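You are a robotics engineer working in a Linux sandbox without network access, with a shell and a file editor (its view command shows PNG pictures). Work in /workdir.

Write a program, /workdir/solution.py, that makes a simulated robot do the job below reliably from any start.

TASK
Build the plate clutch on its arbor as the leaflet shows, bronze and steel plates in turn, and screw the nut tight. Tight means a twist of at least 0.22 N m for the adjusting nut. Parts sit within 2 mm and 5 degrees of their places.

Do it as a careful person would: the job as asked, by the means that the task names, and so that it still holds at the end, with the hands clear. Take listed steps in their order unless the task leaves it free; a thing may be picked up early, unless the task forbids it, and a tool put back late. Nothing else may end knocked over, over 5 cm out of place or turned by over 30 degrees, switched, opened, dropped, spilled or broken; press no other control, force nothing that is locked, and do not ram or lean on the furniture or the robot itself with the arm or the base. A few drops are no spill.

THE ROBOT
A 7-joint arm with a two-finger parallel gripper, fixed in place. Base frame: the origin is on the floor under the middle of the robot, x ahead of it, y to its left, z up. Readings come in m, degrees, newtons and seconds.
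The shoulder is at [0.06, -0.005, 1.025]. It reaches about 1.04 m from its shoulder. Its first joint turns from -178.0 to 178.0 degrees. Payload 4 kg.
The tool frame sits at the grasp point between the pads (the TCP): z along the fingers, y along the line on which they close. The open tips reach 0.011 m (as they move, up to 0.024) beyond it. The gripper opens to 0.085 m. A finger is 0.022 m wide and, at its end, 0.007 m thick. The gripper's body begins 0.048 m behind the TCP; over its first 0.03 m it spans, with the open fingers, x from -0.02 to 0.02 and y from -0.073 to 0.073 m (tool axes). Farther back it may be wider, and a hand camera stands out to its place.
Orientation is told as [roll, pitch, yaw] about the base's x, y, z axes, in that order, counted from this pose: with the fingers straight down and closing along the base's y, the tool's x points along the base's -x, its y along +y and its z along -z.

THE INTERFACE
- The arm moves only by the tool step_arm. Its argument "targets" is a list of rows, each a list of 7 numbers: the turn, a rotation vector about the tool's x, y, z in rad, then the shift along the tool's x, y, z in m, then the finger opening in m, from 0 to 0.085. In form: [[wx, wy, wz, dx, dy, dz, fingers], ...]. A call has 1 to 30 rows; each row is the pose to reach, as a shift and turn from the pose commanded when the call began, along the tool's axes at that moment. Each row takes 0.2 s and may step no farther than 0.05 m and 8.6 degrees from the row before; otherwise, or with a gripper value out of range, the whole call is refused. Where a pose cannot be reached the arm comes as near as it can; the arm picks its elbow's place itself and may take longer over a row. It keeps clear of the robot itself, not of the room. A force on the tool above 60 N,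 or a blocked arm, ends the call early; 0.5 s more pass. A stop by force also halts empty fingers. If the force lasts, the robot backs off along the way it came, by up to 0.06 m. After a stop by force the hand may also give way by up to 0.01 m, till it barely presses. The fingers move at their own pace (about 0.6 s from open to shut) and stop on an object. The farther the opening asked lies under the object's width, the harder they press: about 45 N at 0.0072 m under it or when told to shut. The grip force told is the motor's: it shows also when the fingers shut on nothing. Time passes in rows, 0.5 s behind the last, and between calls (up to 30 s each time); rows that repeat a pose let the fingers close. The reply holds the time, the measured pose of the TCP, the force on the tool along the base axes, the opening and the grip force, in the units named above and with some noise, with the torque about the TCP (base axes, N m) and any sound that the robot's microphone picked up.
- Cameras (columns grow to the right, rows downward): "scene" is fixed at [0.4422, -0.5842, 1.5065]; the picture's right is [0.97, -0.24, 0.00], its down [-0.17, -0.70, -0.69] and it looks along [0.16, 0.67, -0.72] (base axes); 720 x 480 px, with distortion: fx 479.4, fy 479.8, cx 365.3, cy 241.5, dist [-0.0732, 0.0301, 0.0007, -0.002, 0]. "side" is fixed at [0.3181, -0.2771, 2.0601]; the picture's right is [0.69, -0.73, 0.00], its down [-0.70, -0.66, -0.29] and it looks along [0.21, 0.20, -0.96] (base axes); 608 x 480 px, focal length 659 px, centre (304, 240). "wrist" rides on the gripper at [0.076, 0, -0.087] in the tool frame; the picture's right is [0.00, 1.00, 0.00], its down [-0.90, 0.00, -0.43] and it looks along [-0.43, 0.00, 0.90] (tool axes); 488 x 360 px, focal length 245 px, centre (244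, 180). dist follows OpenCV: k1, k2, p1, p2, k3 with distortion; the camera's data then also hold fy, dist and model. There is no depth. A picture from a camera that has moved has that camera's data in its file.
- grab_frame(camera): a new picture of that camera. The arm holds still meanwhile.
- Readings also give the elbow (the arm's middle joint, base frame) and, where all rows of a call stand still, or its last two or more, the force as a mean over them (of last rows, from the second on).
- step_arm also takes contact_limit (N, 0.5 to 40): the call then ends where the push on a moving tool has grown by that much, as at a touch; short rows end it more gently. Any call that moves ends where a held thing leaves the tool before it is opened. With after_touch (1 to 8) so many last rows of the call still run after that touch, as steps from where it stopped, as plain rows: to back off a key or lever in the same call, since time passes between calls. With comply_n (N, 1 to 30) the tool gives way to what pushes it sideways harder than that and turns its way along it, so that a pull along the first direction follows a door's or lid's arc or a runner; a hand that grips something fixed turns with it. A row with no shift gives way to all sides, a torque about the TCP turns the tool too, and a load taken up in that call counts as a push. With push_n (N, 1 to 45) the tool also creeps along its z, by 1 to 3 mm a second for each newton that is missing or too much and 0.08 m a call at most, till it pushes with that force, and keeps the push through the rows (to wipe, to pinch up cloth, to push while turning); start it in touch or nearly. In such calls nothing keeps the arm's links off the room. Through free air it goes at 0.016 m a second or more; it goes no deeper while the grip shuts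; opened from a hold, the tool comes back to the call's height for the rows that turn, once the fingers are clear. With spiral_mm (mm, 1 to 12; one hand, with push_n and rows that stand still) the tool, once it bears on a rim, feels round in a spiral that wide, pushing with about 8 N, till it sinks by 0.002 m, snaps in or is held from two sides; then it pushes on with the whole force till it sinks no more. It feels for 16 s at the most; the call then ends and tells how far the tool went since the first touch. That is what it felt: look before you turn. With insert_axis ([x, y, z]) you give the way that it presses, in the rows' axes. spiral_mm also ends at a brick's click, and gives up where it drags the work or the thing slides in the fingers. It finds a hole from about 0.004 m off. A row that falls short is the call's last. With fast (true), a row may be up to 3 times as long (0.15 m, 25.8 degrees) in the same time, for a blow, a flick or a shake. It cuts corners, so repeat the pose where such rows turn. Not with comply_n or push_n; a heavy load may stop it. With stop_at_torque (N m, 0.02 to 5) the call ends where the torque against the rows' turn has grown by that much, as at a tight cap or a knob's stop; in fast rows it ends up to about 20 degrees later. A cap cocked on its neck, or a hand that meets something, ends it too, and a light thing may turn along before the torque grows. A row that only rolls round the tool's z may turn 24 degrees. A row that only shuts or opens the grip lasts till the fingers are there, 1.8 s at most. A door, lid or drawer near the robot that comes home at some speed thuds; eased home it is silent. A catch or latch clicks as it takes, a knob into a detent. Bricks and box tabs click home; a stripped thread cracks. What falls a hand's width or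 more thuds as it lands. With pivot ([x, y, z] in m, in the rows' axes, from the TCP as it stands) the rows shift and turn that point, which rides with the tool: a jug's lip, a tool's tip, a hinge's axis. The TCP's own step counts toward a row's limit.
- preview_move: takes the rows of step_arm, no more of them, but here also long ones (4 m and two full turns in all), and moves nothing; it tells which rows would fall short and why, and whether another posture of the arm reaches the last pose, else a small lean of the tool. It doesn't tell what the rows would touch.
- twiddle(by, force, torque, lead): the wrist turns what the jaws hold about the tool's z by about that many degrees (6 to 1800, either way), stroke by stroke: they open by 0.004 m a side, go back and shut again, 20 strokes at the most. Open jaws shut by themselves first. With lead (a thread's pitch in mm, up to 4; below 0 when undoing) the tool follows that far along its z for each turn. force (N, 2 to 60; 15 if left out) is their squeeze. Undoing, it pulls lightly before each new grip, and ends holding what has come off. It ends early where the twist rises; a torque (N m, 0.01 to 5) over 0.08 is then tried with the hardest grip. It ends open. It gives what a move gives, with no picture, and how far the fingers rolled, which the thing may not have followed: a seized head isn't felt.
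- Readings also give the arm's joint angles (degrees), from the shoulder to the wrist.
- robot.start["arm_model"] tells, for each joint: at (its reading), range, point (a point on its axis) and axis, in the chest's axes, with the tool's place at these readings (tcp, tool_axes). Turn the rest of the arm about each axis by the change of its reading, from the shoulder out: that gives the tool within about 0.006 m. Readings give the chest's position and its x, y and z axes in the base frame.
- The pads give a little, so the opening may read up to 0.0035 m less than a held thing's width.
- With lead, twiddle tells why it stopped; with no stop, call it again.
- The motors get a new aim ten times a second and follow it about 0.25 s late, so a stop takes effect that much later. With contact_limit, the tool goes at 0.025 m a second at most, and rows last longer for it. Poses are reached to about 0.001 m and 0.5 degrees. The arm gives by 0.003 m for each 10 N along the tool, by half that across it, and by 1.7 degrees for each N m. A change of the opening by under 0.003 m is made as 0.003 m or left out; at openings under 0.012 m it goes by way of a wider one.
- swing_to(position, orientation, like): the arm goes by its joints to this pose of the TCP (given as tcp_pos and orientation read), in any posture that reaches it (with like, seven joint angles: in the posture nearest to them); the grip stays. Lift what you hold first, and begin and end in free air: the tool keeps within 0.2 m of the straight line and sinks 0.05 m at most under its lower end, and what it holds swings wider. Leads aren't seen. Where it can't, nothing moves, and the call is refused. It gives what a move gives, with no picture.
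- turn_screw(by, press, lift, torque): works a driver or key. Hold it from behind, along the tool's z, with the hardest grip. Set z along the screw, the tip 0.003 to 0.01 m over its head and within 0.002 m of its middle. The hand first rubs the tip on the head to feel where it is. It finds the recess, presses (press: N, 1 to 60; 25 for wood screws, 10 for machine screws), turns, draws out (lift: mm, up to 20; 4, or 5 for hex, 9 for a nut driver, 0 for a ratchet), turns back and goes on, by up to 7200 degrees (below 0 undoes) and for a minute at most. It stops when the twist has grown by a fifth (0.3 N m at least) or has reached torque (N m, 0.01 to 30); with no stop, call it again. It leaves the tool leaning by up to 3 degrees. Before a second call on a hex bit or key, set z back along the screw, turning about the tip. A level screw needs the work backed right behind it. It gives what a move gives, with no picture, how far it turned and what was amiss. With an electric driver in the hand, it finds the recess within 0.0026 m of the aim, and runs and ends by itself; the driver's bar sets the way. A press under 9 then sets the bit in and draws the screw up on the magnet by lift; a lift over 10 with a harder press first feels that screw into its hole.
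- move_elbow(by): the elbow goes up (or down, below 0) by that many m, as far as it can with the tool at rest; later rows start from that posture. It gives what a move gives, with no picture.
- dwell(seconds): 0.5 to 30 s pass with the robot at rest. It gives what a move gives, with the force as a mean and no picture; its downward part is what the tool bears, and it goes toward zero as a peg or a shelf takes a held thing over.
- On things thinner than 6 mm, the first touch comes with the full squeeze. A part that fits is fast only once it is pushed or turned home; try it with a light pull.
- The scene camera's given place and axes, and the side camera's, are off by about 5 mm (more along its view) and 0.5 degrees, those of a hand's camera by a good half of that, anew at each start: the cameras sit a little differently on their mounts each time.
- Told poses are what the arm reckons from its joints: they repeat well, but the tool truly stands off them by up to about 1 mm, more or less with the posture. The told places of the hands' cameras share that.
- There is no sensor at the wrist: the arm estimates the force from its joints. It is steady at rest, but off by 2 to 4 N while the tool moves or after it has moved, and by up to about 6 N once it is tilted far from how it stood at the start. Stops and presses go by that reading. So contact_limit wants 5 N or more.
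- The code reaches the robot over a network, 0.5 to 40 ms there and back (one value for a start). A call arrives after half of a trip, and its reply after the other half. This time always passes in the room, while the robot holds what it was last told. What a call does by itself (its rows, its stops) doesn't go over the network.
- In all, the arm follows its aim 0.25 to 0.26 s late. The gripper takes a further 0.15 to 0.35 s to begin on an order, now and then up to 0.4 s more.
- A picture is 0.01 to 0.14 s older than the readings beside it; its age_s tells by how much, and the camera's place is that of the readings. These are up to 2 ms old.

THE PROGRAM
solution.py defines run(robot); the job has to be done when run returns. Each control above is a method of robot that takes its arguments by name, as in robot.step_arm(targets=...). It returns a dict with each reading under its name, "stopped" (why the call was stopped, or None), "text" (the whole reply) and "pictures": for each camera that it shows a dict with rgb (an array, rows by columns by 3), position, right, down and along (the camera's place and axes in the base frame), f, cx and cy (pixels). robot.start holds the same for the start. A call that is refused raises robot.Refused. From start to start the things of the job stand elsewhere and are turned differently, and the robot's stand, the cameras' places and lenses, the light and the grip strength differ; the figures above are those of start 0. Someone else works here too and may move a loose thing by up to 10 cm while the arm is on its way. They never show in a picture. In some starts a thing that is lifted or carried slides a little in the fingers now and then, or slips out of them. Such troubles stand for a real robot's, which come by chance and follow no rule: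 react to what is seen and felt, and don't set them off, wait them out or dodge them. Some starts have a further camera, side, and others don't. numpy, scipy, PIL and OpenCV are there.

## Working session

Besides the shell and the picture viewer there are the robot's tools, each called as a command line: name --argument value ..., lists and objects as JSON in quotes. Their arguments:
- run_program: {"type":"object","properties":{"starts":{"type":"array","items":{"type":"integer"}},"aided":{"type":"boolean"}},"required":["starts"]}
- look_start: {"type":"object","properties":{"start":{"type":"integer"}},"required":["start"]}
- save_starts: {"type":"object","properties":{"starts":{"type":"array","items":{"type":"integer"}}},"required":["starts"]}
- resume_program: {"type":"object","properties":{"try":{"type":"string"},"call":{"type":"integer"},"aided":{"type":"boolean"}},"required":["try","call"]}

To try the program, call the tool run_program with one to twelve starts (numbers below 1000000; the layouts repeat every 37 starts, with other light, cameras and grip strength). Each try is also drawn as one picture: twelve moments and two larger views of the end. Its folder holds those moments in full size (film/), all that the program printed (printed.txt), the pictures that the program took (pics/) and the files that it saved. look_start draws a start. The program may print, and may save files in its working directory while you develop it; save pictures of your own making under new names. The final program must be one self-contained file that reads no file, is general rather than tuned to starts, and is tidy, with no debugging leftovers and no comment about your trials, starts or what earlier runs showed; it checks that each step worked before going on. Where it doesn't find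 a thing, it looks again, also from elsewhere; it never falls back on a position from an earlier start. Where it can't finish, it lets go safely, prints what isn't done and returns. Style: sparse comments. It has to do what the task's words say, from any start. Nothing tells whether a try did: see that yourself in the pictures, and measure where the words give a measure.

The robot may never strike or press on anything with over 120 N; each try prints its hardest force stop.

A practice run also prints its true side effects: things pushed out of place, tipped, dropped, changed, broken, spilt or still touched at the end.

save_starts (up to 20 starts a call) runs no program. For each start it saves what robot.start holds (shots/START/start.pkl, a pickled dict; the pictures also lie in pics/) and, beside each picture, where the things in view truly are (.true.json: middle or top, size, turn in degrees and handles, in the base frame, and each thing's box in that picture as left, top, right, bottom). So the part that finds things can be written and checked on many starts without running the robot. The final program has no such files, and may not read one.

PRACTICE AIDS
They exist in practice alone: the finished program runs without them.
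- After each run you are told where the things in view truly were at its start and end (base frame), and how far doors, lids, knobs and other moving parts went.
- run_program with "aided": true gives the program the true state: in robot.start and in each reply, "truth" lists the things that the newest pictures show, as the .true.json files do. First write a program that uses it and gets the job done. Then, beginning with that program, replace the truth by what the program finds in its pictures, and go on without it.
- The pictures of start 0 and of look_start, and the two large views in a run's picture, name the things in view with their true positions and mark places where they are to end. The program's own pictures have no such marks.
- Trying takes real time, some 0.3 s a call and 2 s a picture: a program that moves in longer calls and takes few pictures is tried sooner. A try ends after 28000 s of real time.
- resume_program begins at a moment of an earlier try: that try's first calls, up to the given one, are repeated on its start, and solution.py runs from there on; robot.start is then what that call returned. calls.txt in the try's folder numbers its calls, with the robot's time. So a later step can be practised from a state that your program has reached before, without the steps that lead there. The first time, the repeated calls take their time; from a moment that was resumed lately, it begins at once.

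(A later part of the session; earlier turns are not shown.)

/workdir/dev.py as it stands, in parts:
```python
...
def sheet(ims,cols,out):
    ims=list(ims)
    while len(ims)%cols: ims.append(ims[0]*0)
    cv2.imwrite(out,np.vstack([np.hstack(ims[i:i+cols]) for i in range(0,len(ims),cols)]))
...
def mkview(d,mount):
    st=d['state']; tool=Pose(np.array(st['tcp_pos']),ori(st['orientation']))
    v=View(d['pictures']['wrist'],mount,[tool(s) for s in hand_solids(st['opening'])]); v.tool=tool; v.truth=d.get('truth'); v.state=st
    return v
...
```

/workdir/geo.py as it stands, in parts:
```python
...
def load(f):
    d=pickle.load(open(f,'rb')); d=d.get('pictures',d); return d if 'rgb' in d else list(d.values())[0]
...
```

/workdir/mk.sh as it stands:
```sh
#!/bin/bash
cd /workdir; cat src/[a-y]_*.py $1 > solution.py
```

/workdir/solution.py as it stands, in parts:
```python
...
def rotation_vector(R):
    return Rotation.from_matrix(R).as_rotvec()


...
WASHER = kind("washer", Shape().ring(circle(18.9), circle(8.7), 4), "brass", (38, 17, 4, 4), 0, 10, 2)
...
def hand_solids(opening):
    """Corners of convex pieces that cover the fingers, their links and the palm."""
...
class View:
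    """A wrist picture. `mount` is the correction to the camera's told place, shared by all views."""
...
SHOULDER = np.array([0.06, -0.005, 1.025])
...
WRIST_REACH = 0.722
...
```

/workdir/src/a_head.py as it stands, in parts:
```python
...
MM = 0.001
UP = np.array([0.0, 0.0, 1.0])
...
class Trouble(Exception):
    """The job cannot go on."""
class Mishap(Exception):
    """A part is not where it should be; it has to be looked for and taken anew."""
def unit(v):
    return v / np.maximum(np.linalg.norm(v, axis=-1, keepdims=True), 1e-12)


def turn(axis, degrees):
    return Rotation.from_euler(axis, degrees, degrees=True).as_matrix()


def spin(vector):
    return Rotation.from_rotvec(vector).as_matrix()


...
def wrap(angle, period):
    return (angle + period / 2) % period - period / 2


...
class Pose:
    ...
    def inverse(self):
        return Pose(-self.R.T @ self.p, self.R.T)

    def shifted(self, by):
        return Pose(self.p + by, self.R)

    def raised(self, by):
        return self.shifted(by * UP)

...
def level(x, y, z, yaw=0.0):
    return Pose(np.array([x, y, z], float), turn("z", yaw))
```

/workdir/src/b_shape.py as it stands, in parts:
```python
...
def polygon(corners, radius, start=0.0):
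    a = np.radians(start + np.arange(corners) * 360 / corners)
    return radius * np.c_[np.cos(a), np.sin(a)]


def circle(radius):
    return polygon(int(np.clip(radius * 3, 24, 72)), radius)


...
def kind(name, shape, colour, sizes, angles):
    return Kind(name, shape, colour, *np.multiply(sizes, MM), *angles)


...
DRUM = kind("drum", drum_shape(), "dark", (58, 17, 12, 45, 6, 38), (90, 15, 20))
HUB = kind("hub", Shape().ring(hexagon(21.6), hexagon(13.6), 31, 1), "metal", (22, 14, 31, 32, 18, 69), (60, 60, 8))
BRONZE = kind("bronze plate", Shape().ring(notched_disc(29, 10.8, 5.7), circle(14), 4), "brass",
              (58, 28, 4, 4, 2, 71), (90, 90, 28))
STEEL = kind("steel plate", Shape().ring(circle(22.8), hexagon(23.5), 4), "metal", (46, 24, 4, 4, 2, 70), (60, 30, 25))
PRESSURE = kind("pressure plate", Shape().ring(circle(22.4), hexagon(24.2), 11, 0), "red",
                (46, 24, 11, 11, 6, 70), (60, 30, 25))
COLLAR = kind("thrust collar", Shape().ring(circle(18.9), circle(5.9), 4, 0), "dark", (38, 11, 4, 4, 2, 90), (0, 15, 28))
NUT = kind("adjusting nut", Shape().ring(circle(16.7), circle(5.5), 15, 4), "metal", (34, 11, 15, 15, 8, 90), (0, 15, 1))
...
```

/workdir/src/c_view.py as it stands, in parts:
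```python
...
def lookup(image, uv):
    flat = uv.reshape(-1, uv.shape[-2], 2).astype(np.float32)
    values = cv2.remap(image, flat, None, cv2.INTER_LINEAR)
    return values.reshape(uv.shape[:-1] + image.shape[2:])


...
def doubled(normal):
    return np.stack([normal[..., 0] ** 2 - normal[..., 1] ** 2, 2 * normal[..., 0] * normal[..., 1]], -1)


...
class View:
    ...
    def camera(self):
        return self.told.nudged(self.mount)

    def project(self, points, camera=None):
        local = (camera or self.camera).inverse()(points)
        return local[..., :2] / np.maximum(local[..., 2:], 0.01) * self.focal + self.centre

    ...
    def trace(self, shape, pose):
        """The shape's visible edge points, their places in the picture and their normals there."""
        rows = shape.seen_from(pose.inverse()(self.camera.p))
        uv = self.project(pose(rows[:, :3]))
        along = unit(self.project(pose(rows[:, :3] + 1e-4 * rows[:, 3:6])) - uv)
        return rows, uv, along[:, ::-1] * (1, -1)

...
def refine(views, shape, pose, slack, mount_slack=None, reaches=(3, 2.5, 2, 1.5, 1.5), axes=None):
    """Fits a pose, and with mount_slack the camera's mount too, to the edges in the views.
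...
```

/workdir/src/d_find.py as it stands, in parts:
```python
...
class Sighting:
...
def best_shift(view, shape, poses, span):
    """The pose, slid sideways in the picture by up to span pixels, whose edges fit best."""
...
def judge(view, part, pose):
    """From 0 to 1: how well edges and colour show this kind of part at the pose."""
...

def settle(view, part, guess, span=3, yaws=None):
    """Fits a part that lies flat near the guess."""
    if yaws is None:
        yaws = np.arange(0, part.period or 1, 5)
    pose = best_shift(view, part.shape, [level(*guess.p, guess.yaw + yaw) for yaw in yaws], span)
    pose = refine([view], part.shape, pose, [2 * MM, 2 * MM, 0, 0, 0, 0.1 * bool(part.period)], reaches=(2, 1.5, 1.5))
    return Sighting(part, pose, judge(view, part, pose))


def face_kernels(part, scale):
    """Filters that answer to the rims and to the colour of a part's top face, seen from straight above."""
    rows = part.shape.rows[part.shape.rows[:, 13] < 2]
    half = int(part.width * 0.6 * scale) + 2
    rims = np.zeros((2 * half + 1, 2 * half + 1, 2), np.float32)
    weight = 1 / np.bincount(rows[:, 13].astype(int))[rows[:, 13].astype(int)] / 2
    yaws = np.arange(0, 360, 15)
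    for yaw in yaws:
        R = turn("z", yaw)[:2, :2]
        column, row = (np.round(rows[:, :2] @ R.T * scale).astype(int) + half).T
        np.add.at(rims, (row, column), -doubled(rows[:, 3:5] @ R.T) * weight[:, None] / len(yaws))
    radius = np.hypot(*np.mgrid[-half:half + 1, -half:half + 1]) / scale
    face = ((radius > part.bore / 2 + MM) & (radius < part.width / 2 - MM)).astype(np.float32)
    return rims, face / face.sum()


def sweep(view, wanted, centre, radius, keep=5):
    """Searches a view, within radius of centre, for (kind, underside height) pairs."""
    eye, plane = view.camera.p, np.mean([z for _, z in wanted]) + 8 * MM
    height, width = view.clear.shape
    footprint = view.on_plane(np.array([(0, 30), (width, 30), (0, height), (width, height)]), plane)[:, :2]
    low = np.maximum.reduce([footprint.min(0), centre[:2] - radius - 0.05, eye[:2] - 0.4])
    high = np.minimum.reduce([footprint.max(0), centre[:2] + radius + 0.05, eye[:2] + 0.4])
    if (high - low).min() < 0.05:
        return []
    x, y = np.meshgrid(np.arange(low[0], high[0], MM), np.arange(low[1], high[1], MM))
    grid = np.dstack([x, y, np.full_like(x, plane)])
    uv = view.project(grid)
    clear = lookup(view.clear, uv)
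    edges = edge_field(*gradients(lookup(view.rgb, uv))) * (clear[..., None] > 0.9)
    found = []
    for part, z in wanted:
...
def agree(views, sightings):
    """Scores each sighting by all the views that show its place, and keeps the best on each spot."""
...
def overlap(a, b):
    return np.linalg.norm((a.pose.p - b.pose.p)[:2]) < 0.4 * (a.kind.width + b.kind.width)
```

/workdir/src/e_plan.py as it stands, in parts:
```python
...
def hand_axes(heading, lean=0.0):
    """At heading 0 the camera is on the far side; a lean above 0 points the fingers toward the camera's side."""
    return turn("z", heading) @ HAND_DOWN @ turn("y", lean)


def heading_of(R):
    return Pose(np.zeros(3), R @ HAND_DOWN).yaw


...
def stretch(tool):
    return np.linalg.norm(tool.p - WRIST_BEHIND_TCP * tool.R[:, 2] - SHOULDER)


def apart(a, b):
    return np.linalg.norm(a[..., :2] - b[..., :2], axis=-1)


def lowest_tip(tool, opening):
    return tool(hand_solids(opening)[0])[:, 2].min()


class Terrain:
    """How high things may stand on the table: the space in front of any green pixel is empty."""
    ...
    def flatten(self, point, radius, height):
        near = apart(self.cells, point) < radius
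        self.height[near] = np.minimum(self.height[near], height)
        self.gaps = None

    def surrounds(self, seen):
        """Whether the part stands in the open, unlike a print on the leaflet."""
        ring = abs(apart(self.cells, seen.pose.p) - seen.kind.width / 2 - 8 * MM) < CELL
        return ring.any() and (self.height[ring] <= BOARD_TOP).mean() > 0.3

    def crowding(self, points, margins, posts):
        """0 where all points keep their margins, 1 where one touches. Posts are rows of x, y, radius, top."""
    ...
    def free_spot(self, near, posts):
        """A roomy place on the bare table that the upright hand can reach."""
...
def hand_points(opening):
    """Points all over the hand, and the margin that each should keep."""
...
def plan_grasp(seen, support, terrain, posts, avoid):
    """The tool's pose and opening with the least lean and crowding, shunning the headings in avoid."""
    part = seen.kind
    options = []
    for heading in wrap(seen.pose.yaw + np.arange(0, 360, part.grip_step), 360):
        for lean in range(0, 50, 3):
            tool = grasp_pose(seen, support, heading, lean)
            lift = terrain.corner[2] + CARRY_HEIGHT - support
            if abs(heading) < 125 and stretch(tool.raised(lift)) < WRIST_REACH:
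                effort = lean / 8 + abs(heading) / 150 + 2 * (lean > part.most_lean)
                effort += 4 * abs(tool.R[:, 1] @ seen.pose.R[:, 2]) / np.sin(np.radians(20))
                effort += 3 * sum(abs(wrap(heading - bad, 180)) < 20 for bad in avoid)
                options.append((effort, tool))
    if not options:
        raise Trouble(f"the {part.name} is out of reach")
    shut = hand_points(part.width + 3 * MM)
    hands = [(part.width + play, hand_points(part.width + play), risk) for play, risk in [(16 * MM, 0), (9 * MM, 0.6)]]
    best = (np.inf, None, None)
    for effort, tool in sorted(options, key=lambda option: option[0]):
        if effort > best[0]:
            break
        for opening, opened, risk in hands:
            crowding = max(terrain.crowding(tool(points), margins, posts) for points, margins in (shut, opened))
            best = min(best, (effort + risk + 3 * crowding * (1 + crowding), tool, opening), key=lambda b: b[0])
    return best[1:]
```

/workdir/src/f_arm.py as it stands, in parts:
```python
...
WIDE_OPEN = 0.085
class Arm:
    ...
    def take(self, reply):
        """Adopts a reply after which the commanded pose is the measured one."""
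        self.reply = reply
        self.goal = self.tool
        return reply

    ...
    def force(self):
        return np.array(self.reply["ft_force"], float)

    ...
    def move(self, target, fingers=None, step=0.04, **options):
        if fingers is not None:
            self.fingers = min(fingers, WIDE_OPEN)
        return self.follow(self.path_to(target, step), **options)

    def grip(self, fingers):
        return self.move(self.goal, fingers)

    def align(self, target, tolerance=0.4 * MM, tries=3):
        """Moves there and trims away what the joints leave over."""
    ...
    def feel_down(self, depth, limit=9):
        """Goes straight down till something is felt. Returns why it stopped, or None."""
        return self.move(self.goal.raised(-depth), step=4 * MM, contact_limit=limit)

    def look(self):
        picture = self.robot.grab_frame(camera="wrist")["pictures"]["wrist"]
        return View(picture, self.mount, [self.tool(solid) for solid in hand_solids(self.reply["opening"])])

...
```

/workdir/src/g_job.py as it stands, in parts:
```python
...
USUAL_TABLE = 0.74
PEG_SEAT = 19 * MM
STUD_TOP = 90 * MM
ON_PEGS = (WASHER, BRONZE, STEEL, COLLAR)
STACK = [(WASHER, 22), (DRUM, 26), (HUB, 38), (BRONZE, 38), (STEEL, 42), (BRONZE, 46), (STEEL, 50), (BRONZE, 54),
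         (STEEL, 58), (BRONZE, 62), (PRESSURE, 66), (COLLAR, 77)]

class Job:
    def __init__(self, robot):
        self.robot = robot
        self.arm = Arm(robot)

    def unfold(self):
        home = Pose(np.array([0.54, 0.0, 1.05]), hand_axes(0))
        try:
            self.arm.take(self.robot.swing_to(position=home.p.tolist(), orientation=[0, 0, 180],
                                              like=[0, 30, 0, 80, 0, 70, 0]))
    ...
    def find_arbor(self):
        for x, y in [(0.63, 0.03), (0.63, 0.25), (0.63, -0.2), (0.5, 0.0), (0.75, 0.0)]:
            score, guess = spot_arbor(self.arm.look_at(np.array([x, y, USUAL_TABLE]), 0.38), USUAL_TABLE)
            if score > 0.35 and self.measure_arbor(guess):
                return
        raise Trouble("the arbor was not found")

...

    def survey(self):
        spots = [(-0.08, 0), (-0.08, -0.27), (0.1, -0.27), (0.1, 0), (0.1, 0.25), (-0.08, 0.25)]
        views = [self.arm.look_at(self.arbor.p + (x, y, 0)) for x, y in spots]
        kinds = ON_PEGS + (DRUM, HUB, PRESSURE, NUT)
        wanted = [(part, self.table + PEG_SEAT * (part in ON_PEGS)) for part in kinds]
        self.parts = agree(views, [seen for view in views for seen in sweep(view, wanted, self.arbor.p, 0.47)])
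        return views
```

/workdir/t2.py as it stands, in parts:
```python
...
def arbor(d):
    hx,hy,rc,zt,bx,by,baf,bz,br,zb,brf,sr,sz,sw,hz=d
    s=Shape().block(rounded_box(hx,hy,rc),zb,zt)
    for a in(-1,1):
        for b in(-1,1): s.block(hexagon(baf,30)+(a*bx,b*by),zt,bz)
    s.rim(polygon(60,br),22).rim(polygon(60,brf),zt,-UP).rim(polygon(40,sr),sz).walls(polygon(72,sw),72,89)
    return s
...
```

```bash
cd /workdir; python3 - <<'E'
p='/workdir/src/d_find.py'; s=open(p).read()
a=s.index('def settle('); b=s.index('def face_kernels')
s=s[:a]+'''def settle(view, part, guess, span=3, yaws=None):
    """Fits a part that lies near the guess, at the same height and tilt."""
    if yaws is None:
        yaws = np.arange(0, part.period or 1, 5)
    pose = best_shift(view, part.shape, [guess @ level(0, 0, 0, yaw) for yaw in yaws], span)
    pose = refine([view], part.shape, pose, [2 * MM, 2 * MM, 0, 0, 0, 0.1 * bool(part.period)],
                  reaches=(2, 1.5, 1.5), axes=np.eye(3))
    return Sighting(part, pose, judge(view, part, pose))


def locate(views, part, near):
    """Fits a part at any height and with some tilt, from two views."""
    face = np.array([0, 0, part.face])
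    found = []
    for tilt in np.vstack([[(0, 0)], polygon(6, 0.25), polygon(8, 0.5)]):
        guess = Pose(near, spin(np.r_[tilt, 0]))
        fits = [settle(view, part, guess, 16, np.arange(0, part.period or 1, 15)) for view in views]
        rays = [unit(fit.pose(face) - view.camera.p) for fit, view in zip(fits, views)]
        across = [np.eye(3) - np.outer(ray, ray) for ray in rays]
        middle = np.linalg.solve(sum(across), sum(a @ view.camera.p for a, view in zip(across, views)))
        R = max(fits, key=lambda fit: fit.score).pose.R
        pose = refine(views, part.shape, Pose(middle - R @ face, R), [2 * MM] * 3 + [0.1, 0.1, 0.15 * bool(part.period)])
        found.append(Sighting(part, pose, np.mean([judge(view, part, pose) for view in views]) - pose.tilt / 500))
    return max(found, key=lambda seen: seen.score)


def fit_in_hand(view, part, tool, expected):
    """The part in the tool's frame: it may have slid along the pads or swung between them."""
    shifts = MM * np.array([(x, 0, z) for x in np.arange(-12, 12.1) for z in np.arange(-6, 6.1, 1.5)])
    pinch = Pose(expected((0, 0, part.grip_height)))
    found = []
    for swing in range(-24, 25, 8):
        pose = tool @ pinch @ Pose(np.zeros(3), turn("y", swing)) @ pinch.inverse() @ expected
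        rows, _, normal = view.trace(part.shape, pose)
        uv = view.project(pose(rows[:, :3]) + (shifts @ tool.R.T)[:, None])
        scores = (lookup(view.edges, uv) * doubled(normal)).sum(2).mean(1) - 8 * abs(shifts[:, 2]) - abs(swing) / 400
        found.append((scores.max(), pose.shifted(tool.R @ shifts[scores.argmax()])))
    pose = max(found, key=lambda f: f[0])[1]
    pose = best_shift(view, part.shape, [pose @ level(0, 0, 0, yaw) for yaw in np.arange(0, part.period or 1, 5)], 0)
    pose = refine([view], part.shape, pose, [2 * MM, 0.5 * MM, 0.5 * MM, 0.005, 0.03, 0.08 * bool(part.period)],
                  axes=tool.R)
    return Sighting(part, tool.inverse() @ pose, judge(view, part, pose))


'''+s[b:]
open(p,'w').write(s)

p='/workdir/src/f_arm.py'; s=open(p).read()
s=s.replace('''    def look(self):''','''    def feel_around(self):
        """Lets the held part search for the hole below it."""
        down = self.goal.R.T @ -UP
        self.take(self.robot.step_arm(targets=[[0, 0, 0, 0, 0, 0, self.fingers]] * 3, push_n=10, spiral_mm=3,
                                      insert_axis=down.tolist()))

    def holds(self, part):
        return abs(self.reply["opening"] - part.width) < 4.5 * MM

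    def look(self):''')
open(p,'w').write(s)

p='/workdir/src/g_job.py'; s=open(p).read()
a=s.index('    def survey(self)')
s=s[:a]+'''    def survey(self, sought=None, shift=0.0):
        """Maps the table and lists the parts; a sought kind is looked for at every height where it could lie."""
        spots = [(-0.08, 0), (-0.08, -0.27), (0.1, -0.27), (0.1, 0), (0.1, 0.25), (-0.08, 0.25)]
        views = [self.arm.look_at(self.arbor.p + (x - shift, y * (1 + 3 * shift) + shift, 0)) for x, y in spots]
        wanted = [(part, PEG_SEAT * (part in ON_PEGS)) for part in dict(STACK)]
        wanted += [(sought, height) for height in (0.0, BOARD_TOP, PEG_TOP) if sought and (sought, height) not in wanted]
        wanted = [(part, self.table + height) for part, height in wanted]
        found = agree(views, [seen for view in views for seen in sweep(view, wanted, self.arbor.p, 0.47 + 2 * shift)])
        found = [seen for seen in found if apart(seen.pose.p, self.arbor.p) > 0.02]
        self.pegs = self.pegs or [seen.pose.p for seen in found if seen.kind in ON_PEGS and seen.score > 0.5]
        self.terrain = Terrain(views, self.arbor.p)
        for point in self.pegs + [self.arbor.p]:
            self.terrain.flatten(point, 0.075, BOARD_TOP)
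        self.parts = [seen for seen in found if self.terrain.surrounds(seen)]
        for seen in self.parts:
            self.terrain.flatten(seen.pose.p, seen.kind.width / 2 + 0.03, BOARD_TOP)
            self.terrain.flatten(seen.pose.p, seen.kind.width / 2 + 3 * MM, 0.0)

    def choose(self, part):
        """The nearest of the clearest sightings of this kind, or None."""
        needed = sum(kind is part for kind, _ in STACK[self.done:])
        stock = [seen for seen in self.parts if seen.kind is part][:needed]
        return min(stock, key=lambda seen: apart(seen.pose.p, SHOULDER), default=None)

    def examine(self, part, near):
        """Measures a part whose height is not known."""
        above = np.array([min(near[0], self.arbor.p[0] + 0.1), near[1], max(near[2], self.table)])
        seen = locate([self.arm.look_at(above + (0, side, 0), 0.24) for side in (-0.07, 0.07)], part, near)
        for height in (0.0, BOARD_TOP, PEG_SEAT):
            if abs(seen.pose.p[2] - self.table - height) < 2 * MM and seen.pose.tilt < 5:
                seen.pose = level(*seen.pose.p[:2], self.table + height, seen.pose.yaw)
        return seen if seen.score > 0.35 else None

    def search(self, part, near):
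        for shift in (0.0, 0.06, 0.12):
            self.survey(part, shift)
            stock = [seen for seen in self.parts if seen.kind is part]
            for rough in sorted(stock, key=lambda seen: apart(seen.pose.p, near) - seen.score / 2):
                seen = self.examine(part, rough.pose.p)
                if seen:
                    return seen
        raise Trouble(f"the {part.name} was not found")

    # ------------------------------------------------------------ handling

    def posts(self):
        """Everything known to stand on the table, as upright cylinders."""
        posts = [(*seen.pose.p[:2], seen.kind.width / 2 + MM, seen.pose.p[2] + seen.kind.height) for seen in self.parts]
        posts += [(*peg[:2], 11 * MM, self.table + PEG_TOP) for peg in self.pegs]
        posts += [(*self.arbor.p[:2], 8 * MM, self.table + STUD_TOP),
                  (*self.arbor.p[:2], 29 * MM, self.table + STACK[self.done][1] * MM)]
        if DRUM in dict(STACK[:self.done]):
            posts += [(*self.arbor(np.r_[prong, 0])[:2], 5 * MM, self.table + BRONZE.entry)
                      for prong in polygon(4, 26.4 * MM, 45)]
        return np.array(posts)

    def aloft(self, tool, hold=None):
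        """That pose of the tool at the height where it clears all the parts."""
        lowest = lowest_tip(tool, 0.04) if hold is None else (tool @ hold.pose).p[2]
        return tool.raised(self.table + CARRY_HEIGHT - lowest)

    def go(self, target, hold=None, **options):
        stop = self.arm.move(target, **options)
        if hold and not self.arm.holds(hold.kind):
            raise Mishap("it slipped out of the fingers")
        if stop:
            raise Mishap(stop)

    def travel(self, target, hold=None, **options):
        """Crosses the table no farther out than the arbor, which keeps the hand off the leaflet."""
        limit = apart(self.arbor.p, SHOULDER) + 0.08
        for end in (self.arm.goal, target):
            beyond = apart(end.p, SHOULDER) - limit
            if beyond > 0 and apart(self.arm.goal.p, target.p) > 0.1:
                self.go(end.shifted(beyond * unit((SHOULDER - end.p) * (1, 1, 0))), hold, **options)
        self.go(target, hold, **options)

    def withdraw(self):
        """Lets go of whatever is held and lifts the hand straight up."""
        arm = self.arm
        if arm.fingers == 0:
            arm.grip(arm.reply["opening"] + 9 * MM)
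        above = self.aloft(arm.goal)
        if above.p[2] > arm.goal.p[2]:
            arm.move(above, step=0.02)

    def pick(self, seen, shunned):
        """Takes the part and lifts it. Returns it as it should sit in the tool's frame."""
        arm, part = self.arm, seen.kind
        self.parts = [other for other in self.parts if not (other.kind is part and overlap(other, seen))]
        on_peg = any(np.linalg.norm(peg - seen.pose.p) < 5 * MM for peg in self.pegs)
        support = self.table + BOARD_TOP if on_peg else seen.pose.p[2]
        grasp, opening = plan_grasp(seen, support, self.terrain, self.posts(), shunned)
        self.travel(self.aloft(grasp), fingers=WIDE_OPEN)
        seen = settle(arm.look(), part, seen.pose, 7)
        if seen.score < 0.35:
            raise Mishap("it is no longer where it was seen")
        grasp, opening = plan_grasp(seen, support, self.terrain, self.posts(), shunned)
        self.go(self.aloft(grasp), fingers=opening)
        shunned.append(heading_of(grasp.R))
        for leg in (grasp.raised(part.height + 8 * MM), grasp):
            if arm.move(leg, step=5 * MM, contact_limit=9) and arm.tool.p[2] > grasp.p[2] + 1.5 * MM:
                raise Mishap("the fingers met something on the way down")
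            arm.align(leg, tries=2)
        arm.grip(0.0)
        if not arm.holds(part):
            raise Mishap("the fingers missed it")
        shunned.pop()
        hold = Sighting(part, arm.tool.inverse() @ seen.pose, seen.score)
        hold.pose.p[1] -= hold.pose((0, 0, part.grip_height))[1]
        self.go(arm.goal.raised(0.02), hold, step=0.007)
        self.go(self.aloft(arm.goal, hold), hold, step=0.02)
        return hold

    def set_aside(self, hold):
        """Puts the part on a free spot of the table, to be taken with a better grip."""
        spot = self.terrain.free_spot(self.arbor.p, self.posts())
        place = level(*spot, -heading_of(hold.pose.R.T))
        self.travel(self.aloft(place @ hold.pose.inverse(), hold), hold)
        hold = self.check_grip(hold)
        self.go(self.aloft(place @ hold.pose.inverse(), hold), hold)
        self.arm.feel_down(CARRY_HEIGHT + 4 * MM)
        self.withdraw()
        return Sighting(hold.kind, place, hold.score)

    def check_grip(self, hold):
        seen = fit_in_hand(self.arm.look(), hold.kind, self.arm.tool, hold.pose)
        return seen if seen.score > 0.3 else hold

    # ------------------------------------------------------------ assembling

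    def seating(self, hold, height, twist=0.0):
        """The tool's pose that has the held part on the arbor's axis and keyed to it, fingers between the prongs."""
        part = hold.kind
        yaws = self.arbor.yaw + twist + np.arange(0, 360, part.period) if part.period else [-heading_of(hold.pose.R.T)]
        tools = [level(*self.arbor.raised(height).p, yaw) @ hold.pose.inverse() for yaw in yaws]
        return min(tools, key=lambda tool: abs(heading_of(tool.R)) / 10 + self.off_gap(part, tool) + 20 * stretch(tool))

    def off_gap(self, part, tool):
        return abs(wrap(heading_of(tool.R) - self.arbor.yaw, 90)) if part in INSIDE_PRONGS else 0.0

    def awkward(self, hold):
        """Whether the part cannot be put on as it is held."""
        part, tool = hold.kind, self.seating(hold, CARRY_HEIGHT)
        off_centre = abs(hold.pose((0, 0, part.grip_height))[0])
        return (tool.tilt > part.most_lean + 3 or self.off_gap(part, tool) > 8 or stretch(tool) > WRIST_REACH + 0.012
                or (part is NUT and off_centre > 1.5 * MM))

    def height_of(self, hold):
        return (self.arm.tool @ hold.pose).p[2] - self.table

    def lower(self, hold, seat, twist):
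        """Feels the part down the arbor. Returns whether it got past its closest fit."""
        arm, part = self.arm, hold.kind
        arm.align(self.seating(hold, STUD_TOP + 4 * MM, twist))
        if part.entry < STUD_TOP and not arm.feel_down(STUD_TOP + MM - part.entry):
            arm.align(self.seating(hold, part.entry + 3 * MM, twist))
        fingers = max(0.0, (arm.tool @ hold.pose).p[2] - lowest_tip(arm.tool, part.width))
        for search in (False, True):
            if search and self.height_of(hold) > part.entry - 2 * MM:
                arm.feel_around()
            if arm.holds(part) and self.height_of(hold) > seat + fingers + MM:
                arm.feel_down(self.height_of(hold) - seat + 3 * MM)
            if not arm.holds(part):
                raise Mishap("it slipped out of the fingers")
        return self.height_of(hold) < max(seat + 2 * MM, part.entry - 5 * MM)

    def put_on(self, hold, seat):
        """Puts the held part on the arbor. Returns None then, or else the part as it was set aside."""
        for twist in (0, 0, 3, -3):
            if self.awkward(hold):
                break
            self.travel(self.seating(hold, CARRY_HEIGHT), hold)
            hold = self.check_grip(hold)
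            if self.awkward(hold):
                break
            if self.start_nut(hold) if hold.kind is NUT else self.lower(hold, seat, twist):
                self.withdraw()
                return None
            self.go(self.aloft(self.arm.goal, hold), hold, step=0.01)
        return self.set_aside(hold)

    def inspect(self, part, seat):
        """The part as it sits on the arbor, or None."""
        self.arm.move(Pose(self.arbor.raised(0.125).p, hand_axes(0)), WIDE_OPEN)
        place = self.arbor.raised(seat)
        seen = settle(self.arm.look(), part, place, 1, [0])
        if seen.score > 0.35 and self.seated(seen, seat):
            return seen
        seen = self.examine(part, self.arbor.raised(max(seat, part.entry - 0.01)).p)
        return seen if seen and seen.pose.p[2] > place.p[2] - 2.5 * MM else None

    def seated(self, seen, seat):
        error = self.arbor.raised(seat).inverse() @ seen.pose
        return (np.linalg.norm(error.p[:2]) < 2 * MM and error.p[2] < 2 * MM and error.tilt < 5
                and (not seen.kind.period or abs(wrap(error.yaw, seen.kind.period)) < 5))

    def install(self, part, seat):
        """Brings a part of this kind to its seat, taking it anew as often as is needed."""
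        seen, near, shunned = self.choose(part), self.arbor.p, []
        for _ in range(8):
            seen = seen or self.search(part, near)
            try:
                seen = self.put_on(self.pick(seen, shunned), seat)
                near = self.arm.tool.p
            except Mishap as mishap:
                print(f"{part.name}: {mishap}")
                seen, near = None, self.arm.tool.p
                self.withdraw()
            if seen is None and apart(near, self.arbor.p) < 0.05:
                seen = self.inspect(part, seat)
                if seen and (part is NUT or self.seated(seen, seat)):
                    return
        raise Trouble(f"the {part.name} could not be put on")

    # ------------------------------------------------------------ the nut

    def start_nut(self, hold):
        """Sets the nut on the stud and turns it onto the thread. Returns whether it met the stud."""
        arm = self.arm
        arm.align(self.seating(hold, STUD_TOP + 4 * MM))
        if not arm.feel_down(0.01, 8) or not arm.holds(NUT):
            return False
        self.grip_height = arm.tool.p[2] - self.height_of(hold)
        self.twiddle(720)
        self.run_down()
        return True

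    def twiddle(self, by):
        arm = self.arm
        stop = arm.take(self.robot.twiddle(by=by, force=15, torque=TURNING_TORQUE, lead=PITCH * np.sign(by)))["stopped"]
        arm.fingers = arm.reply["opening"]
        return stop

    def run_down(self):
        arm = self.arm
        for _ in range(6):
            arm.align(Pose(np.r_[self.arbor.p[:2], arm.tool.p[2]], hand_axes(heading_of(arm.goal.R))), tries=2)
            if self.twiddle(1800):
                return

    def press_and_turn(self):
        """Presses the fingertips on the nut and turns, which gives more twist than a weak grip can.

        Returns the height of the nut and the twist that it bore.
        """
        arm = self.arm
        above = Pose(self.arbor.raised(0.135).p, hand_axes(30))
        arm.move(above, 0.02)
        arm.align(above, tries=1)
        rest, rest_twist = arm.force, arm.reply["moment"][2]
        if not arm.feel_down(0.022, 8):
            return np.inf, 0.0
        height = lowest_tip(arm.tool, 0.02) - NUT.height - self.table
        for _ in range(6):
            excess = arm.force - rest - PRESS * UP
            if abs(excess).max() < 3 or arm.move(arm.goal.shifted(0.5 * MM * excess), step=4 * MM, pressing=True):
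                break
        twists = []
        while len(twists) < 5 and not arm.reply["stopped"]:
            drift = np.r_[1.5 * (self.arbor.p - arm.tool.p)[:2], 0.4 * MM * (arm.force[2] - rest[2] - PRESS)]
            arm.move(Pose(arm.goal.p + drift, arm.goal.R @ turn("z", 6)), step=3 * MM, pressing=True)
            twists.append(arm.reply["moment"][2] - rest_twist)
        for _ in range(3):
            if not arm.move(Pose(np.r_[arm.tool.p[:2], above.p[2]], arm.tool.R), step=8 * MM):
                break
        return height, np.mean(twists[1:] or [0.0])

    def tighten(self, seat):
        firm = 0
        for _ in range(8):
            height, twist = self.press_and_turn()
            firm += height < seat + 1.5 * MM and twist > SURE_TORQUE
            if firm == 2:
                return
            if height > seat + 1.5 * MM or twist < 0.12:
                self.arm.move(self.arm.goal, 0.051)
                self.arm.move(Pose(np.r_[self.arbor.p[:2], self.grip_height + min(height, STUD_TOP)], hand_axes(0)), step=0.01)
                self.run_down()
                self.withdraw()
        raise Trouble("the nut could not be shown to be tight")

    def build(self):
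        self.unfold()
        self.find_arbor()
        self.survey()
        for part, seat in STACK:
            self.install(part, seat * MM)
            if part is NUT:
                self.tighten(seat * MM)
            self.done += 1

    def clear_off(self):
        self.withdraw()
        self.arm.move(self.arm.goal.raised(0.05), WIDE_OPEN)
'''
s=s.replace('''STUD_TOP = 90 * MM
''','''PEG_TOP = 25 * MM
STUD_TOP = 90 * MM
PITCH = 1.5
TURNING_TORQUE = 0.33
SURE_TORQUE = 0.25
PRESS = 45
''').replace('''STACK = [''','''INSIDE_PRONGS = (HUB, STEEL, PRESSURE)
STACK = [''').replace('(COLLAR, 77)]','(COLLAR, 77), (NUT, 81)]').replace('''        self.arm = Arm(robot)
''','''        self.arm = Arm(robot)
        self.table = USUAL_TABLE
        self.arbor = self.terrain = self.grip_height = None
        self.parts, self.pegs = [], []
        self.done = 0
''')
open(p,'w').write(s)
E
cat > t9.py <<'E'
exec(open('dev.py').read())
import time
class FA:
    def __init__(s,V): s.V=list(V)
    def look_at(s,*a): return s.V.pop(0)
ims=[]
for s in [12,17,8,1,4,10]:
    d=pickle.load(open(f'runs/019_start{s}/survey.pkl','rb')); V=[mkview(p,d['mount']) for p in d['pics']]
    j=Job.__new__(Job); j.arm=FA(V[-6:]); j.arbor=Pose(*d['arbor']); j.table=j.arbor.p[2]; j.pegs=[]; j.done=0
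    t=time.time(); j.survey(); t1=time.time()-t
    H=j.terrain.height; im=cv2.applyColorMap((np.sqrt(H/.3)*255).astype(np.uint8),cv2.COLORMAP_TURBO); im=cv2.resize(im,None,fx=1.6,fy=1.6,interpolation=cv2.INTER_NEAREST)
    px=lambda p:tuple(int(v) for v in ((p[:2]-j.terrain.corner[:2])/CELL*1.6)[::-1])
    for q in j.parts: cv2.circle(im,px(q.pose.p),int(q.kind.width/2/CELL*1.6),(255,255,255),1)
    cv2.drawMarker(im,px(j.terrain.free_spot(j.arbor.p,j.posts())),(255,0,255))
    out=[]; t=time.time()
    for k,(part,seat) in enumerate(STACK):
        j.done=k; q=j.choose(part); j.parts.remove(q); sup=j.table+(.01 if part in ON_PEGS else 0)
        g,o=plan_grasp(q,sup,j.terrain,j.posts(),[]); c=j.terrain.crowding(g(hand_points(o)[0]),hand_points(o)[1],j.posts())
        out.append('%s %.0f/%.0f/%.0f/%.1f'%(part.name[:3],heading_of(g.R),g.tilt,(o-part.width)*1000,c))
        for sg in (1,-1): cv2.line(im,px(g((0,sg*o/2,0.02))),px(g((0,sg*(o/2+.01),0.02))),(255,255,255),3)
        cv2.line(im,px(g.p),px(g((.1,0,-.08))),(0,0,0),1)
    print(s,len(j.parts),'%.1f %.1f'%(t1,time.time()-t),' '.join(out))
    ims.append(np.ascontiguousarray(im[::-1,::-1]))
sheet(ims,3,'v/a.png')
E
python3 t9.py
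```

```text
12 0 3.7 0.5 was 0/0/16/0.0 dru -85/0/16/0.0 hub -7/0/16/0.0 bro 22/0/16/0.0 ste -11/0/16/0.0 bro 0/0/16/0.0 ste -9/3/16/0.0 bro -24/0/16/0.0 ste -5/9/16/0.0 bro -46/0/16/0.3 pre -15/48/16/0.0 thr -15/15/16/0.0 adj 30/3/16/0.0
17 0 3.7 0.4 was 0/0/16/0.0 dru 16/0/16/0.0 hub 5/0/16/0.0 bro 22/0/16/0.0 ste -14/0/16/0.0 bro -90/0/16/0.0 ste -10/0/16/0.0 bro -24/0/16/0.0 ste -5/3/16/0.0 bro 44/24/16/0.1 pre -69/39/16/0.0 thr 0/12/16/0.0 adj 45/0/16/0.0
8 0 3.6 0.3 was 0/0/16/0.0 dru -58/0/16/0.0 hub 22/0/16/0.0 bro 22/0/16/0.0 ste -13/0/16/0.0 bro 0/0/16/0.0 ste -10/9/16/0.0 bro 66/6/16/0.0 ste -35/15/16/0.0 bro 44/6/16/0.0 pre 13/0/16/0.0 thr -15/24/16/0.0 adj 0/0/16/0.0
1 0 3.5 0.3 was 0/0/16/0.0 dru 37/0/16/0.0 hub 12/0/16/0.0 bro 22/0/16/0.0 ste -14/0/16/0.0 bro -0/3/16/0.0 ste -9/0/16/0.0 bro -24/15/16/0.0 ste -6/6/16/0.0 bro 44/18/16/0.0 pre 11/0/16/0.0 thr 0/9/16/0.0 adj 0/0/16/0.0
4 0 3.4 0.3 was 0/0/16/0.0 dru 3/0/16/0.0 hub -28/36/16/0.0 bro 22/0/16/0.0 ste -13/0/16/0.0 bro -0/0/16/0.0 ste -9/0/16/0.0 bro -24/0/16/0.0 ste -6/0/16/0.0 bro 44/6/16/0.0 pre 0/0/16/0.0 thr 0/3/16/0.0 adj -15/3/16/0.0
10 0 3.3 0.3 was 0/0/16/0.0 dru 6/0/16/0.0 hub 18/6/16/0.0 bro 22/0/16/0.0 ste -14/0/16/0.0 bro -0/0/16/0.0 ste -10/0/16/0.0 bro -24/0/16/0.0 ste -5/0/16/0.0 bro 44/0/16/0.0 pre 0/0/16/0.0 thr 0/0/16/0.0 adj -30/9/16/0.0
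```

View /workdir/v/a.png

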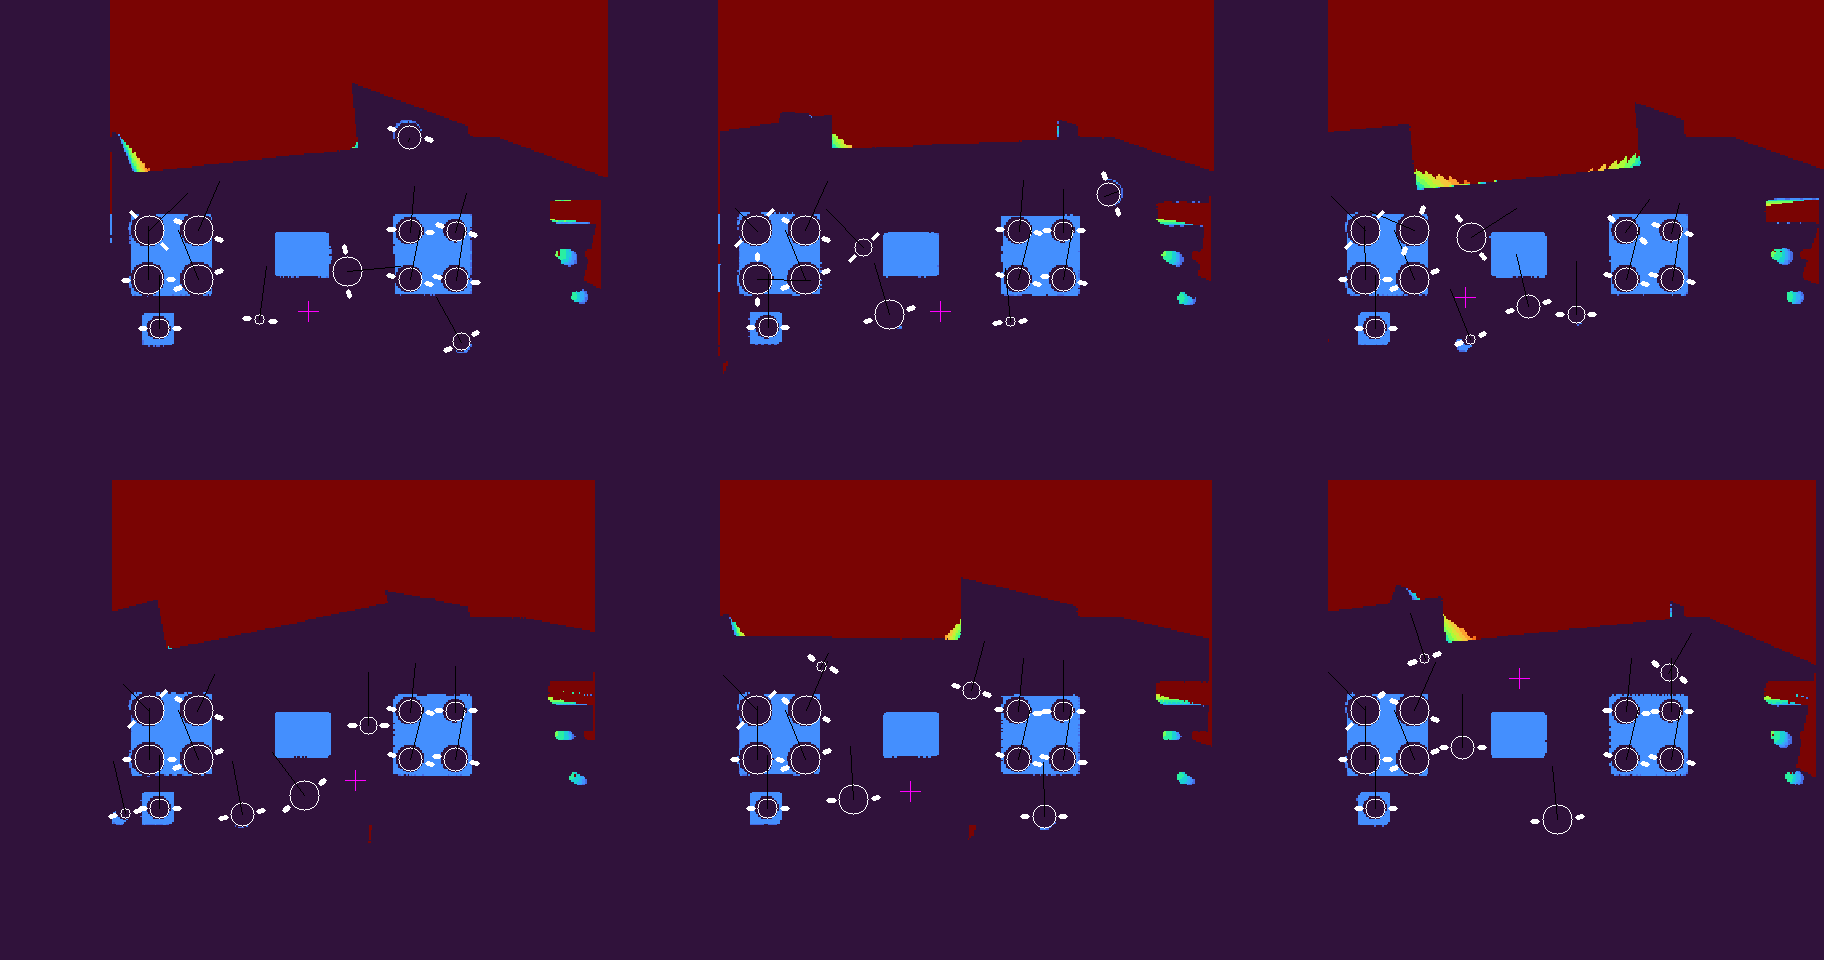

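```bash
cd /workdir; cat > src/h_run.py <<'E'


def run(robot):
    job = Job(robot)
    try:
        job.build()
        print("The clutch is built and its nut is tight.")
    except (Trouble, robot.Refused) as trouble:
        print(f"Stopped: {trouble}. Not done: {', '.join(part.name for part, _ in STACK[job.done:])}.")
    job.clear_off()
E
sed -i 's/for lean in range(0, 50, 3):/for lean in range(0, 58, 3):/' src/e_plan.py
cat > tail_log.py <<'E'


_run = run
def run(robot):
    import pickle, traceback, time
    log = open('log.txt', 'w'); pics = []; calls = []; T = [None]
    TN = {'clutch washer':WASHER,'clutch drum':DRUM,'clutch hub':HUB,'bronze clutch plate':BRONZE,'steel clutch plate':STEEL,'pressure plate':PRESSURE,'thrust collar':COLLAR,'adjusting nut':NUT}
    def L(*a): print(*a, file=log, flush=True)
    def r1(v): return np.round(np.array(v, float), 1).tolist()
    def lk(self):
        r = self.robot.grab_frame(camera='wrist'); p = dict(r['pictures']['wrist']); T[0] = r.get('truth')
        pics.append(dict(pictures={'wrist': p}, truth=r.get('truth'), state={k: self.reply[k] for k in ('tcp_pos', 'orientation', 'opening', 'clock')}))
        return View(p, self.mount, [self.tool(s) for s in hand_solids(self.reply['opening'])])
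    Arm.look = lk
    def err(part, pose):
        c = pose((0, 0, part.height / 2)); best = None
        for t in T[0] or []:
            if TN.get(t['name']) is part:
                d = c - t['centre']
                if best is None or np.linalg.norm(d) < np.linalg.norm(best[0]): best = d, t
        if best is None: return ''
        return 'err %s yaw %.1f tilt %.1f/%s' % (r1(best[0] * 1000), wrap(pose.yaw - best[1]['yaw'] + 90, part.period) if part.period else 0, pose.tilt, best[1].get('tilt'))
    def st(arm):
        r = arm.reply
        return 't%.0f p%s h%.0f l%.0f F%s o%.1f' % (r['clock'], r1(np.array(r['tcp_pos']) * 1000), heading_of(arm.tool.R), arm.tool.tilt, r1(r['ft_force']), r['opening'] * 1000)
    def patch(cls, name, after):
        f = getattr(cls, name)
        def g(self, *a, **k):
            try: out = f(self, *a, **k)
            except Mishap as m:
                L('  MISHAP in', name, m, st(self.arm if cls is Job else self)); raise
            calls.append((name, len(pics))); after(self, out, *a, **k); return out
        setattr(cls, name, g)
    J = []
    patch(Job, 'survey', lambda j, o, *a: (J.append(j), L('survey', len(pics), j.table, r1(j.arbor.p * 1000), round(j.arbor.yaw, 1), [(s.kind.name[:3], round(float(s.score), 2)) for s in j.parts])))
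    patch(Job, 'pick', lambda j, o, *a: L(o.kind.name, '#%d' % (len(pics) - 1), 'score %.2f' % o.score, 'grip', j.arm.reply['gripper_force'], st(j.arm)))
    def cg(j, o, hold):
        pics[-1]['hold'] = (o.kind.name, hold.pose.p, hold.pose.R)
        L('  grip #%d score %.2f' % (len(pics) - 1, o.score), 'KEPT' if o is hold else '', 'moved', r1((o.pose.p - hold.pose.p) * 1000), r1(np.degrees(rotation_vector(o.pose.R @ hold.pose.R.T))), err(o.kind, j.arm.tool @ o.pose))
    patch(Job, 'check_grip', cg)
    patch(Job, 'lower', lambda j, o, hold, seat, tw: L('  lower', o, 'h %.1f seat %.0f' % (j.height_of(hold) * 1000, seat * 1000), st(j.arm)))
    patch(Arm, 'feel_around', lambda a, o: L('  SPIRAL', a.reply['stopped'], st(a)))
    patch(Job, 'set_aside', lambda j, o, h: L('  ASIDE', r1(o.pose.p * 1000)))
    patch(Job, 'examine', lambda j, o, p, n: L('  EXAMINE #%d' % (len(pics) - 1), o and (round(o.score, 2), r1(o.pose.p * 1000), err(p, o.pose))))
    def ins(j, o, p, s):
        pics[-1]['inspect'] = (p.name, s)
        L('  inspect #%d' % (len(pics) - 1), o and (round(float(o.score), 2), r1((o.pose.p - j.arbor.raised(s).p) * 1000), round(float(wrap(o.pose.yaw, p.period or 1)), 1), err(p, o.pose)))
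    patch(Job, 'inspect', ins)
    patch(Job, 'twiddle', lambda j, o, by: L('  twiddle', j.arm.reply['fingers rolled'], o, st(j.arm)))
    patch(Job, 'press_and_turn', lambda j, o: L('  press h %.1f twist %.2f' % (o[0] * 1000, o[1]), st(j.arm)))
    fo = Arm.follow
    def follow(self, poses, pressing=False, **k):
        o = fo(self, poses, pressing, **k)
        if o and not ('contact_limit' in k and 'contact' in o): L('    stop:', o[:70], st(self))
        return o
    Arm.follow = follow
    try: _run(robot)
    except Exception: L(traceback.format_exc()); raise
    finally:
        pickle.dump(dict(pics=pics, calls=calls, mount=J[0].arm.mount if J else None, arbor=(J[0].arbor.p, J[0].arbor.R) if J else None), open('log.pkl', 'wb'))
E
./mk.sh tail_log.py; python3 -c "import ast;ast.parse(open('solution.py').read())"
```

```text
(no output)
```

run_program --starts '[0,12,4]' --aided true

```text
start 0: the program ran to its end; ended at 749 s after 510 calls; force stops 0; side effects: none; picture: runs/020_start0/film.png
truly, at the start (base frame, m): clutch washer middle [0.538, 0.28, 0.761], turned -90.0 degrees; clutch drum middle [0.525, 0.022, 0.762], turned -113.0 degrees; clutch hub middle [0.53, 0.122, 0.756], turned -15.0 degrees; bronze clutch plate middle [0.63, 0.3, 0.761], turned -90.0 degrees; steel clutch plate middle [0.63, -0.19, 0.761], turned -73.0 degrees; bronze clutch plate middle [0.63, 0.208, 0.761], turned -68.0 degrees; steel clutch plate middle [0.63, -0.275, 0.761], turned -39.0 degrees; bronze clutch plate middle [0.722, 0.3, 0.761], turned -46.0 degrees; steel clutch plate middle [0.72, -0.19, 0.761], turned -5.0 degrees; bronze clutch plate middle [0.722, 0.208, 0.761], turned -24.0 degrees; pressure plate middle [0.558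, -0.076, 0.745], turned -16.0 degrees; thrust collar middle [0.72, -0.275, 0.761], turned -90.0 degrees; adjusting nut middle [0.765, -0.084, 0.747], turned -64.0 degrees
truly, at the end (base frame, m): clutch washer middle [0.675, 0.01, 0.764], turned -90.0 degrees; clutch drum middle [0.675, 0.01, 0.788], turned -90.0 degrees; clutch hub middle [0.675, 0.01, 0.794], turned 29.0 degrees; bronze clutch plate middle [0.676, 0.01, 0.788], turned -90.0 degrees; steel clutch plate middle [0.675, 0.01, 0.784], turned 30.0 degrees; bronze clutch plate middle [0.675, 0.01, 0.78], turned -90.0 degrees; steel clutch plate middle [0.675, 0.01, 0.792], turned -31.0 degrees; bronze clutch plate middle [0.676, 0.01, 0.804], turned -90.0 degrees; steel clutch plate middle [0.676, 0.01, 0.8], turned -90.0 degrees; bronze clutch plate middle [0.676, 0.009, 0.796], turned 0.0 degrees; pressure plate middle [0.676, 0.01, 0.811], turned -31.0 degrees; thrust collar middle [0.675, 0.01, 0.818], turned -91.0 degrees; adjusting nut middle [0.675, 0.01, 0.828], turned -152.0 degrees; clutch leaflet middle [0.955, 0.052, 0.873], turned -83.0 degrees
hub: the fingers missed it
The clutch is built and its nut is tight.

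start 12: the program ran to its end; ended at 675 s after 437 calls; force stops 0; side effects: none; picture: runs/020_start12/film.png
truly, at the start (base frame, m): clutch washer middle [0.538, 0.13, 0.761], turned -90.0 degrees; clutch drum middle [0.646, -0.222, 0.762], turned -55.0 degrees; clutch hub middle [0.556, -0.058, 0.756], turned 22.0 degrees; bronze clutch plate middle [0.63, 0.15, 0.761], turned -90.0 degrees; steel clutch plate middle [0.63, -0.34, 0.761], turned -73.0 degrees; bronze clutch plate middle [0.63, 0.058, 0.761], turned -68.0 degrees; steel clutch plate middle [0.63, -0.425, 0.761], turned -39.0 degrees; bronze clutch plate middle [0.722, 0.15, 0.761], turned -46.0 degrees; steel clutch plate middle [0.72, -0.34, 0.761], turned -5.0 degrees; bronze clutch plate middle [0.722, 0.058, 0.761], turned -24.0 degrees; pressure plate middle [0.897, -0.34, 0.745], turned -135.0 degrees; thrust collar middle [0.72, -0.425, 0.761], turned -90.0 degrees; adjusting nut middle [0.513, -0.436, 0.747], turned -121.0 degrees
truly, at the end (base frame, m): clutch washer middle [0.675, -0.14, 0.764], turned -90.0 degrees; clutch drum middle [0.675, -0.14, 0.788], turned 0.0 degrees; clutch hub middle [0.675, -0.14, 0.794], turned 30.0 degrees; bronze clutch plate middle [0.675, -0.141, 0.788], turned -91.0 degrees; steel clutch plate middle [0.675, -0.14, 0.784], turned 30.0 degrees; bronze clutch plate middle [0.676, -0.141, 0.78], turned -91.0 degrees; steel clutch plate middle [0.675, -0.14, 0.792], turned -30.0 degrees; bronze clutch plate middle [0.675, -0.14, 0.804], turned -1.0 degrees; steel clutch plate middle [0.676, -0.14, 0.8], turned -89.0 degrees; bronze clutch plate middle [0.676, -0.141, 0.796], turned -1.0 degrees; pressure plate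 middle [0.675, -0.14, 0.811], turned -150.0 degrees; thrust collar middle [0.675, -0.141, 0.818], turned -76.0 degrees; adjusting nut middle [0.675, -0.14, 0.828], turned 102.0 degrees; clutch leaflet middle [0.947, -0.026, 0.873], turned -84.0 degrees
The clutch is built and its nut is tight.

start 4: the program ran to its end; ended at 753 s after 507 calls; force stops 0; side effects: none; picture: runs/020_start4/film.png
truly, at the start (base frame, m): clutch washer middle [0.538, 0.28, 0.761], turned -90.0 degrees; clutch drum middle [0.555, 0.118, 0.762], turned -72.0 degrees; clutch hub middle [0.805, 0.179, 0.756], turned 61.0 degrees; bronze clutch plate middle [0.63, 0.3, 0.761], turned -90.0 degrees; steel clutch plate middle [0.63, -0.19, 0.761], turned -73.0 degrees; bronze clutch plate middle [0.63, 0.208, 0.761], turned -68.0 degrees; steel clutch plate middle [0.63, -0.275, 0.761], turned -39.0 degrees; bronze clutch plate middle [0.722, 0.3, 0.761], turned -46.0 degrees; steel clutch plate middle [0.72, -0.19, 0.761], turned -5.0 degrees; bronze clutch plate middle [0.722, 0.208, 0.761], turned -24.0 degrees; pressure plate middle [0.524, -0.238, 0.745], turned 31.0 degrees; thrust collar middle [0.72, -0.275, 0.761], turned -90.0 degrees; adjusting nut middle [0.759, -0.102, 0.747], turned -54.0 degrees; gear spacer middle [0.595, -0.5, 0.748], turned -90.0 degrees; flanged bush middle [0.675, -0.47, 0.751], turned -90.0 degrees; brass thumb nut middle [0.525, -0.595, 0.747], turned -90.0 degrees
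truly, at the end (base frame, m): clutch washer middle [0.675, 0.01, 0.764], turned -90.0 degrees; clutch drum middle [0.675, 0.01, 0.788], turned -90.0 degrees; clutch hub middle [0.675, 0.01, 0.794], turned 90.0 degrees; bronze clutch plate middle [0.676, 0.01, 0.788], turned -90.0 degrees; steel clutch plate middle [0.675, 0.01, 0.784], turned -150.0 degrees; bronze clutch plate middle [0.676, 0.01, 0.78], turned -90.0 degrees; steel clutch plate middle [0.675, 0.01, 0.792], turned -31.0 degrees; bronze clutch plate middle [0.676, 0.01, 0.804], turned -90.0 degrees; steel clutch plate middle [0.676, 0.01, 0.8], turned -89.0 degrees; bronze clutch plate middle [0.676, 0.01, 0.796], turned 0.0 degrees; pressure plate middle [0.676, 0.01, 0.811], turned 30.0 degrees; thrust collar middle [0.675, 0.009, 0.818], turned -91.0 degrees; adjusting nut middle [0.675, 0.01, 0.828], turned -167.0 degrees; clutch leaflet middle [0.953, 0.126, 0.873], turned -91.0 degrees
hub: it is no longer where it was seen
The clutch is built and its nut is tight.
```

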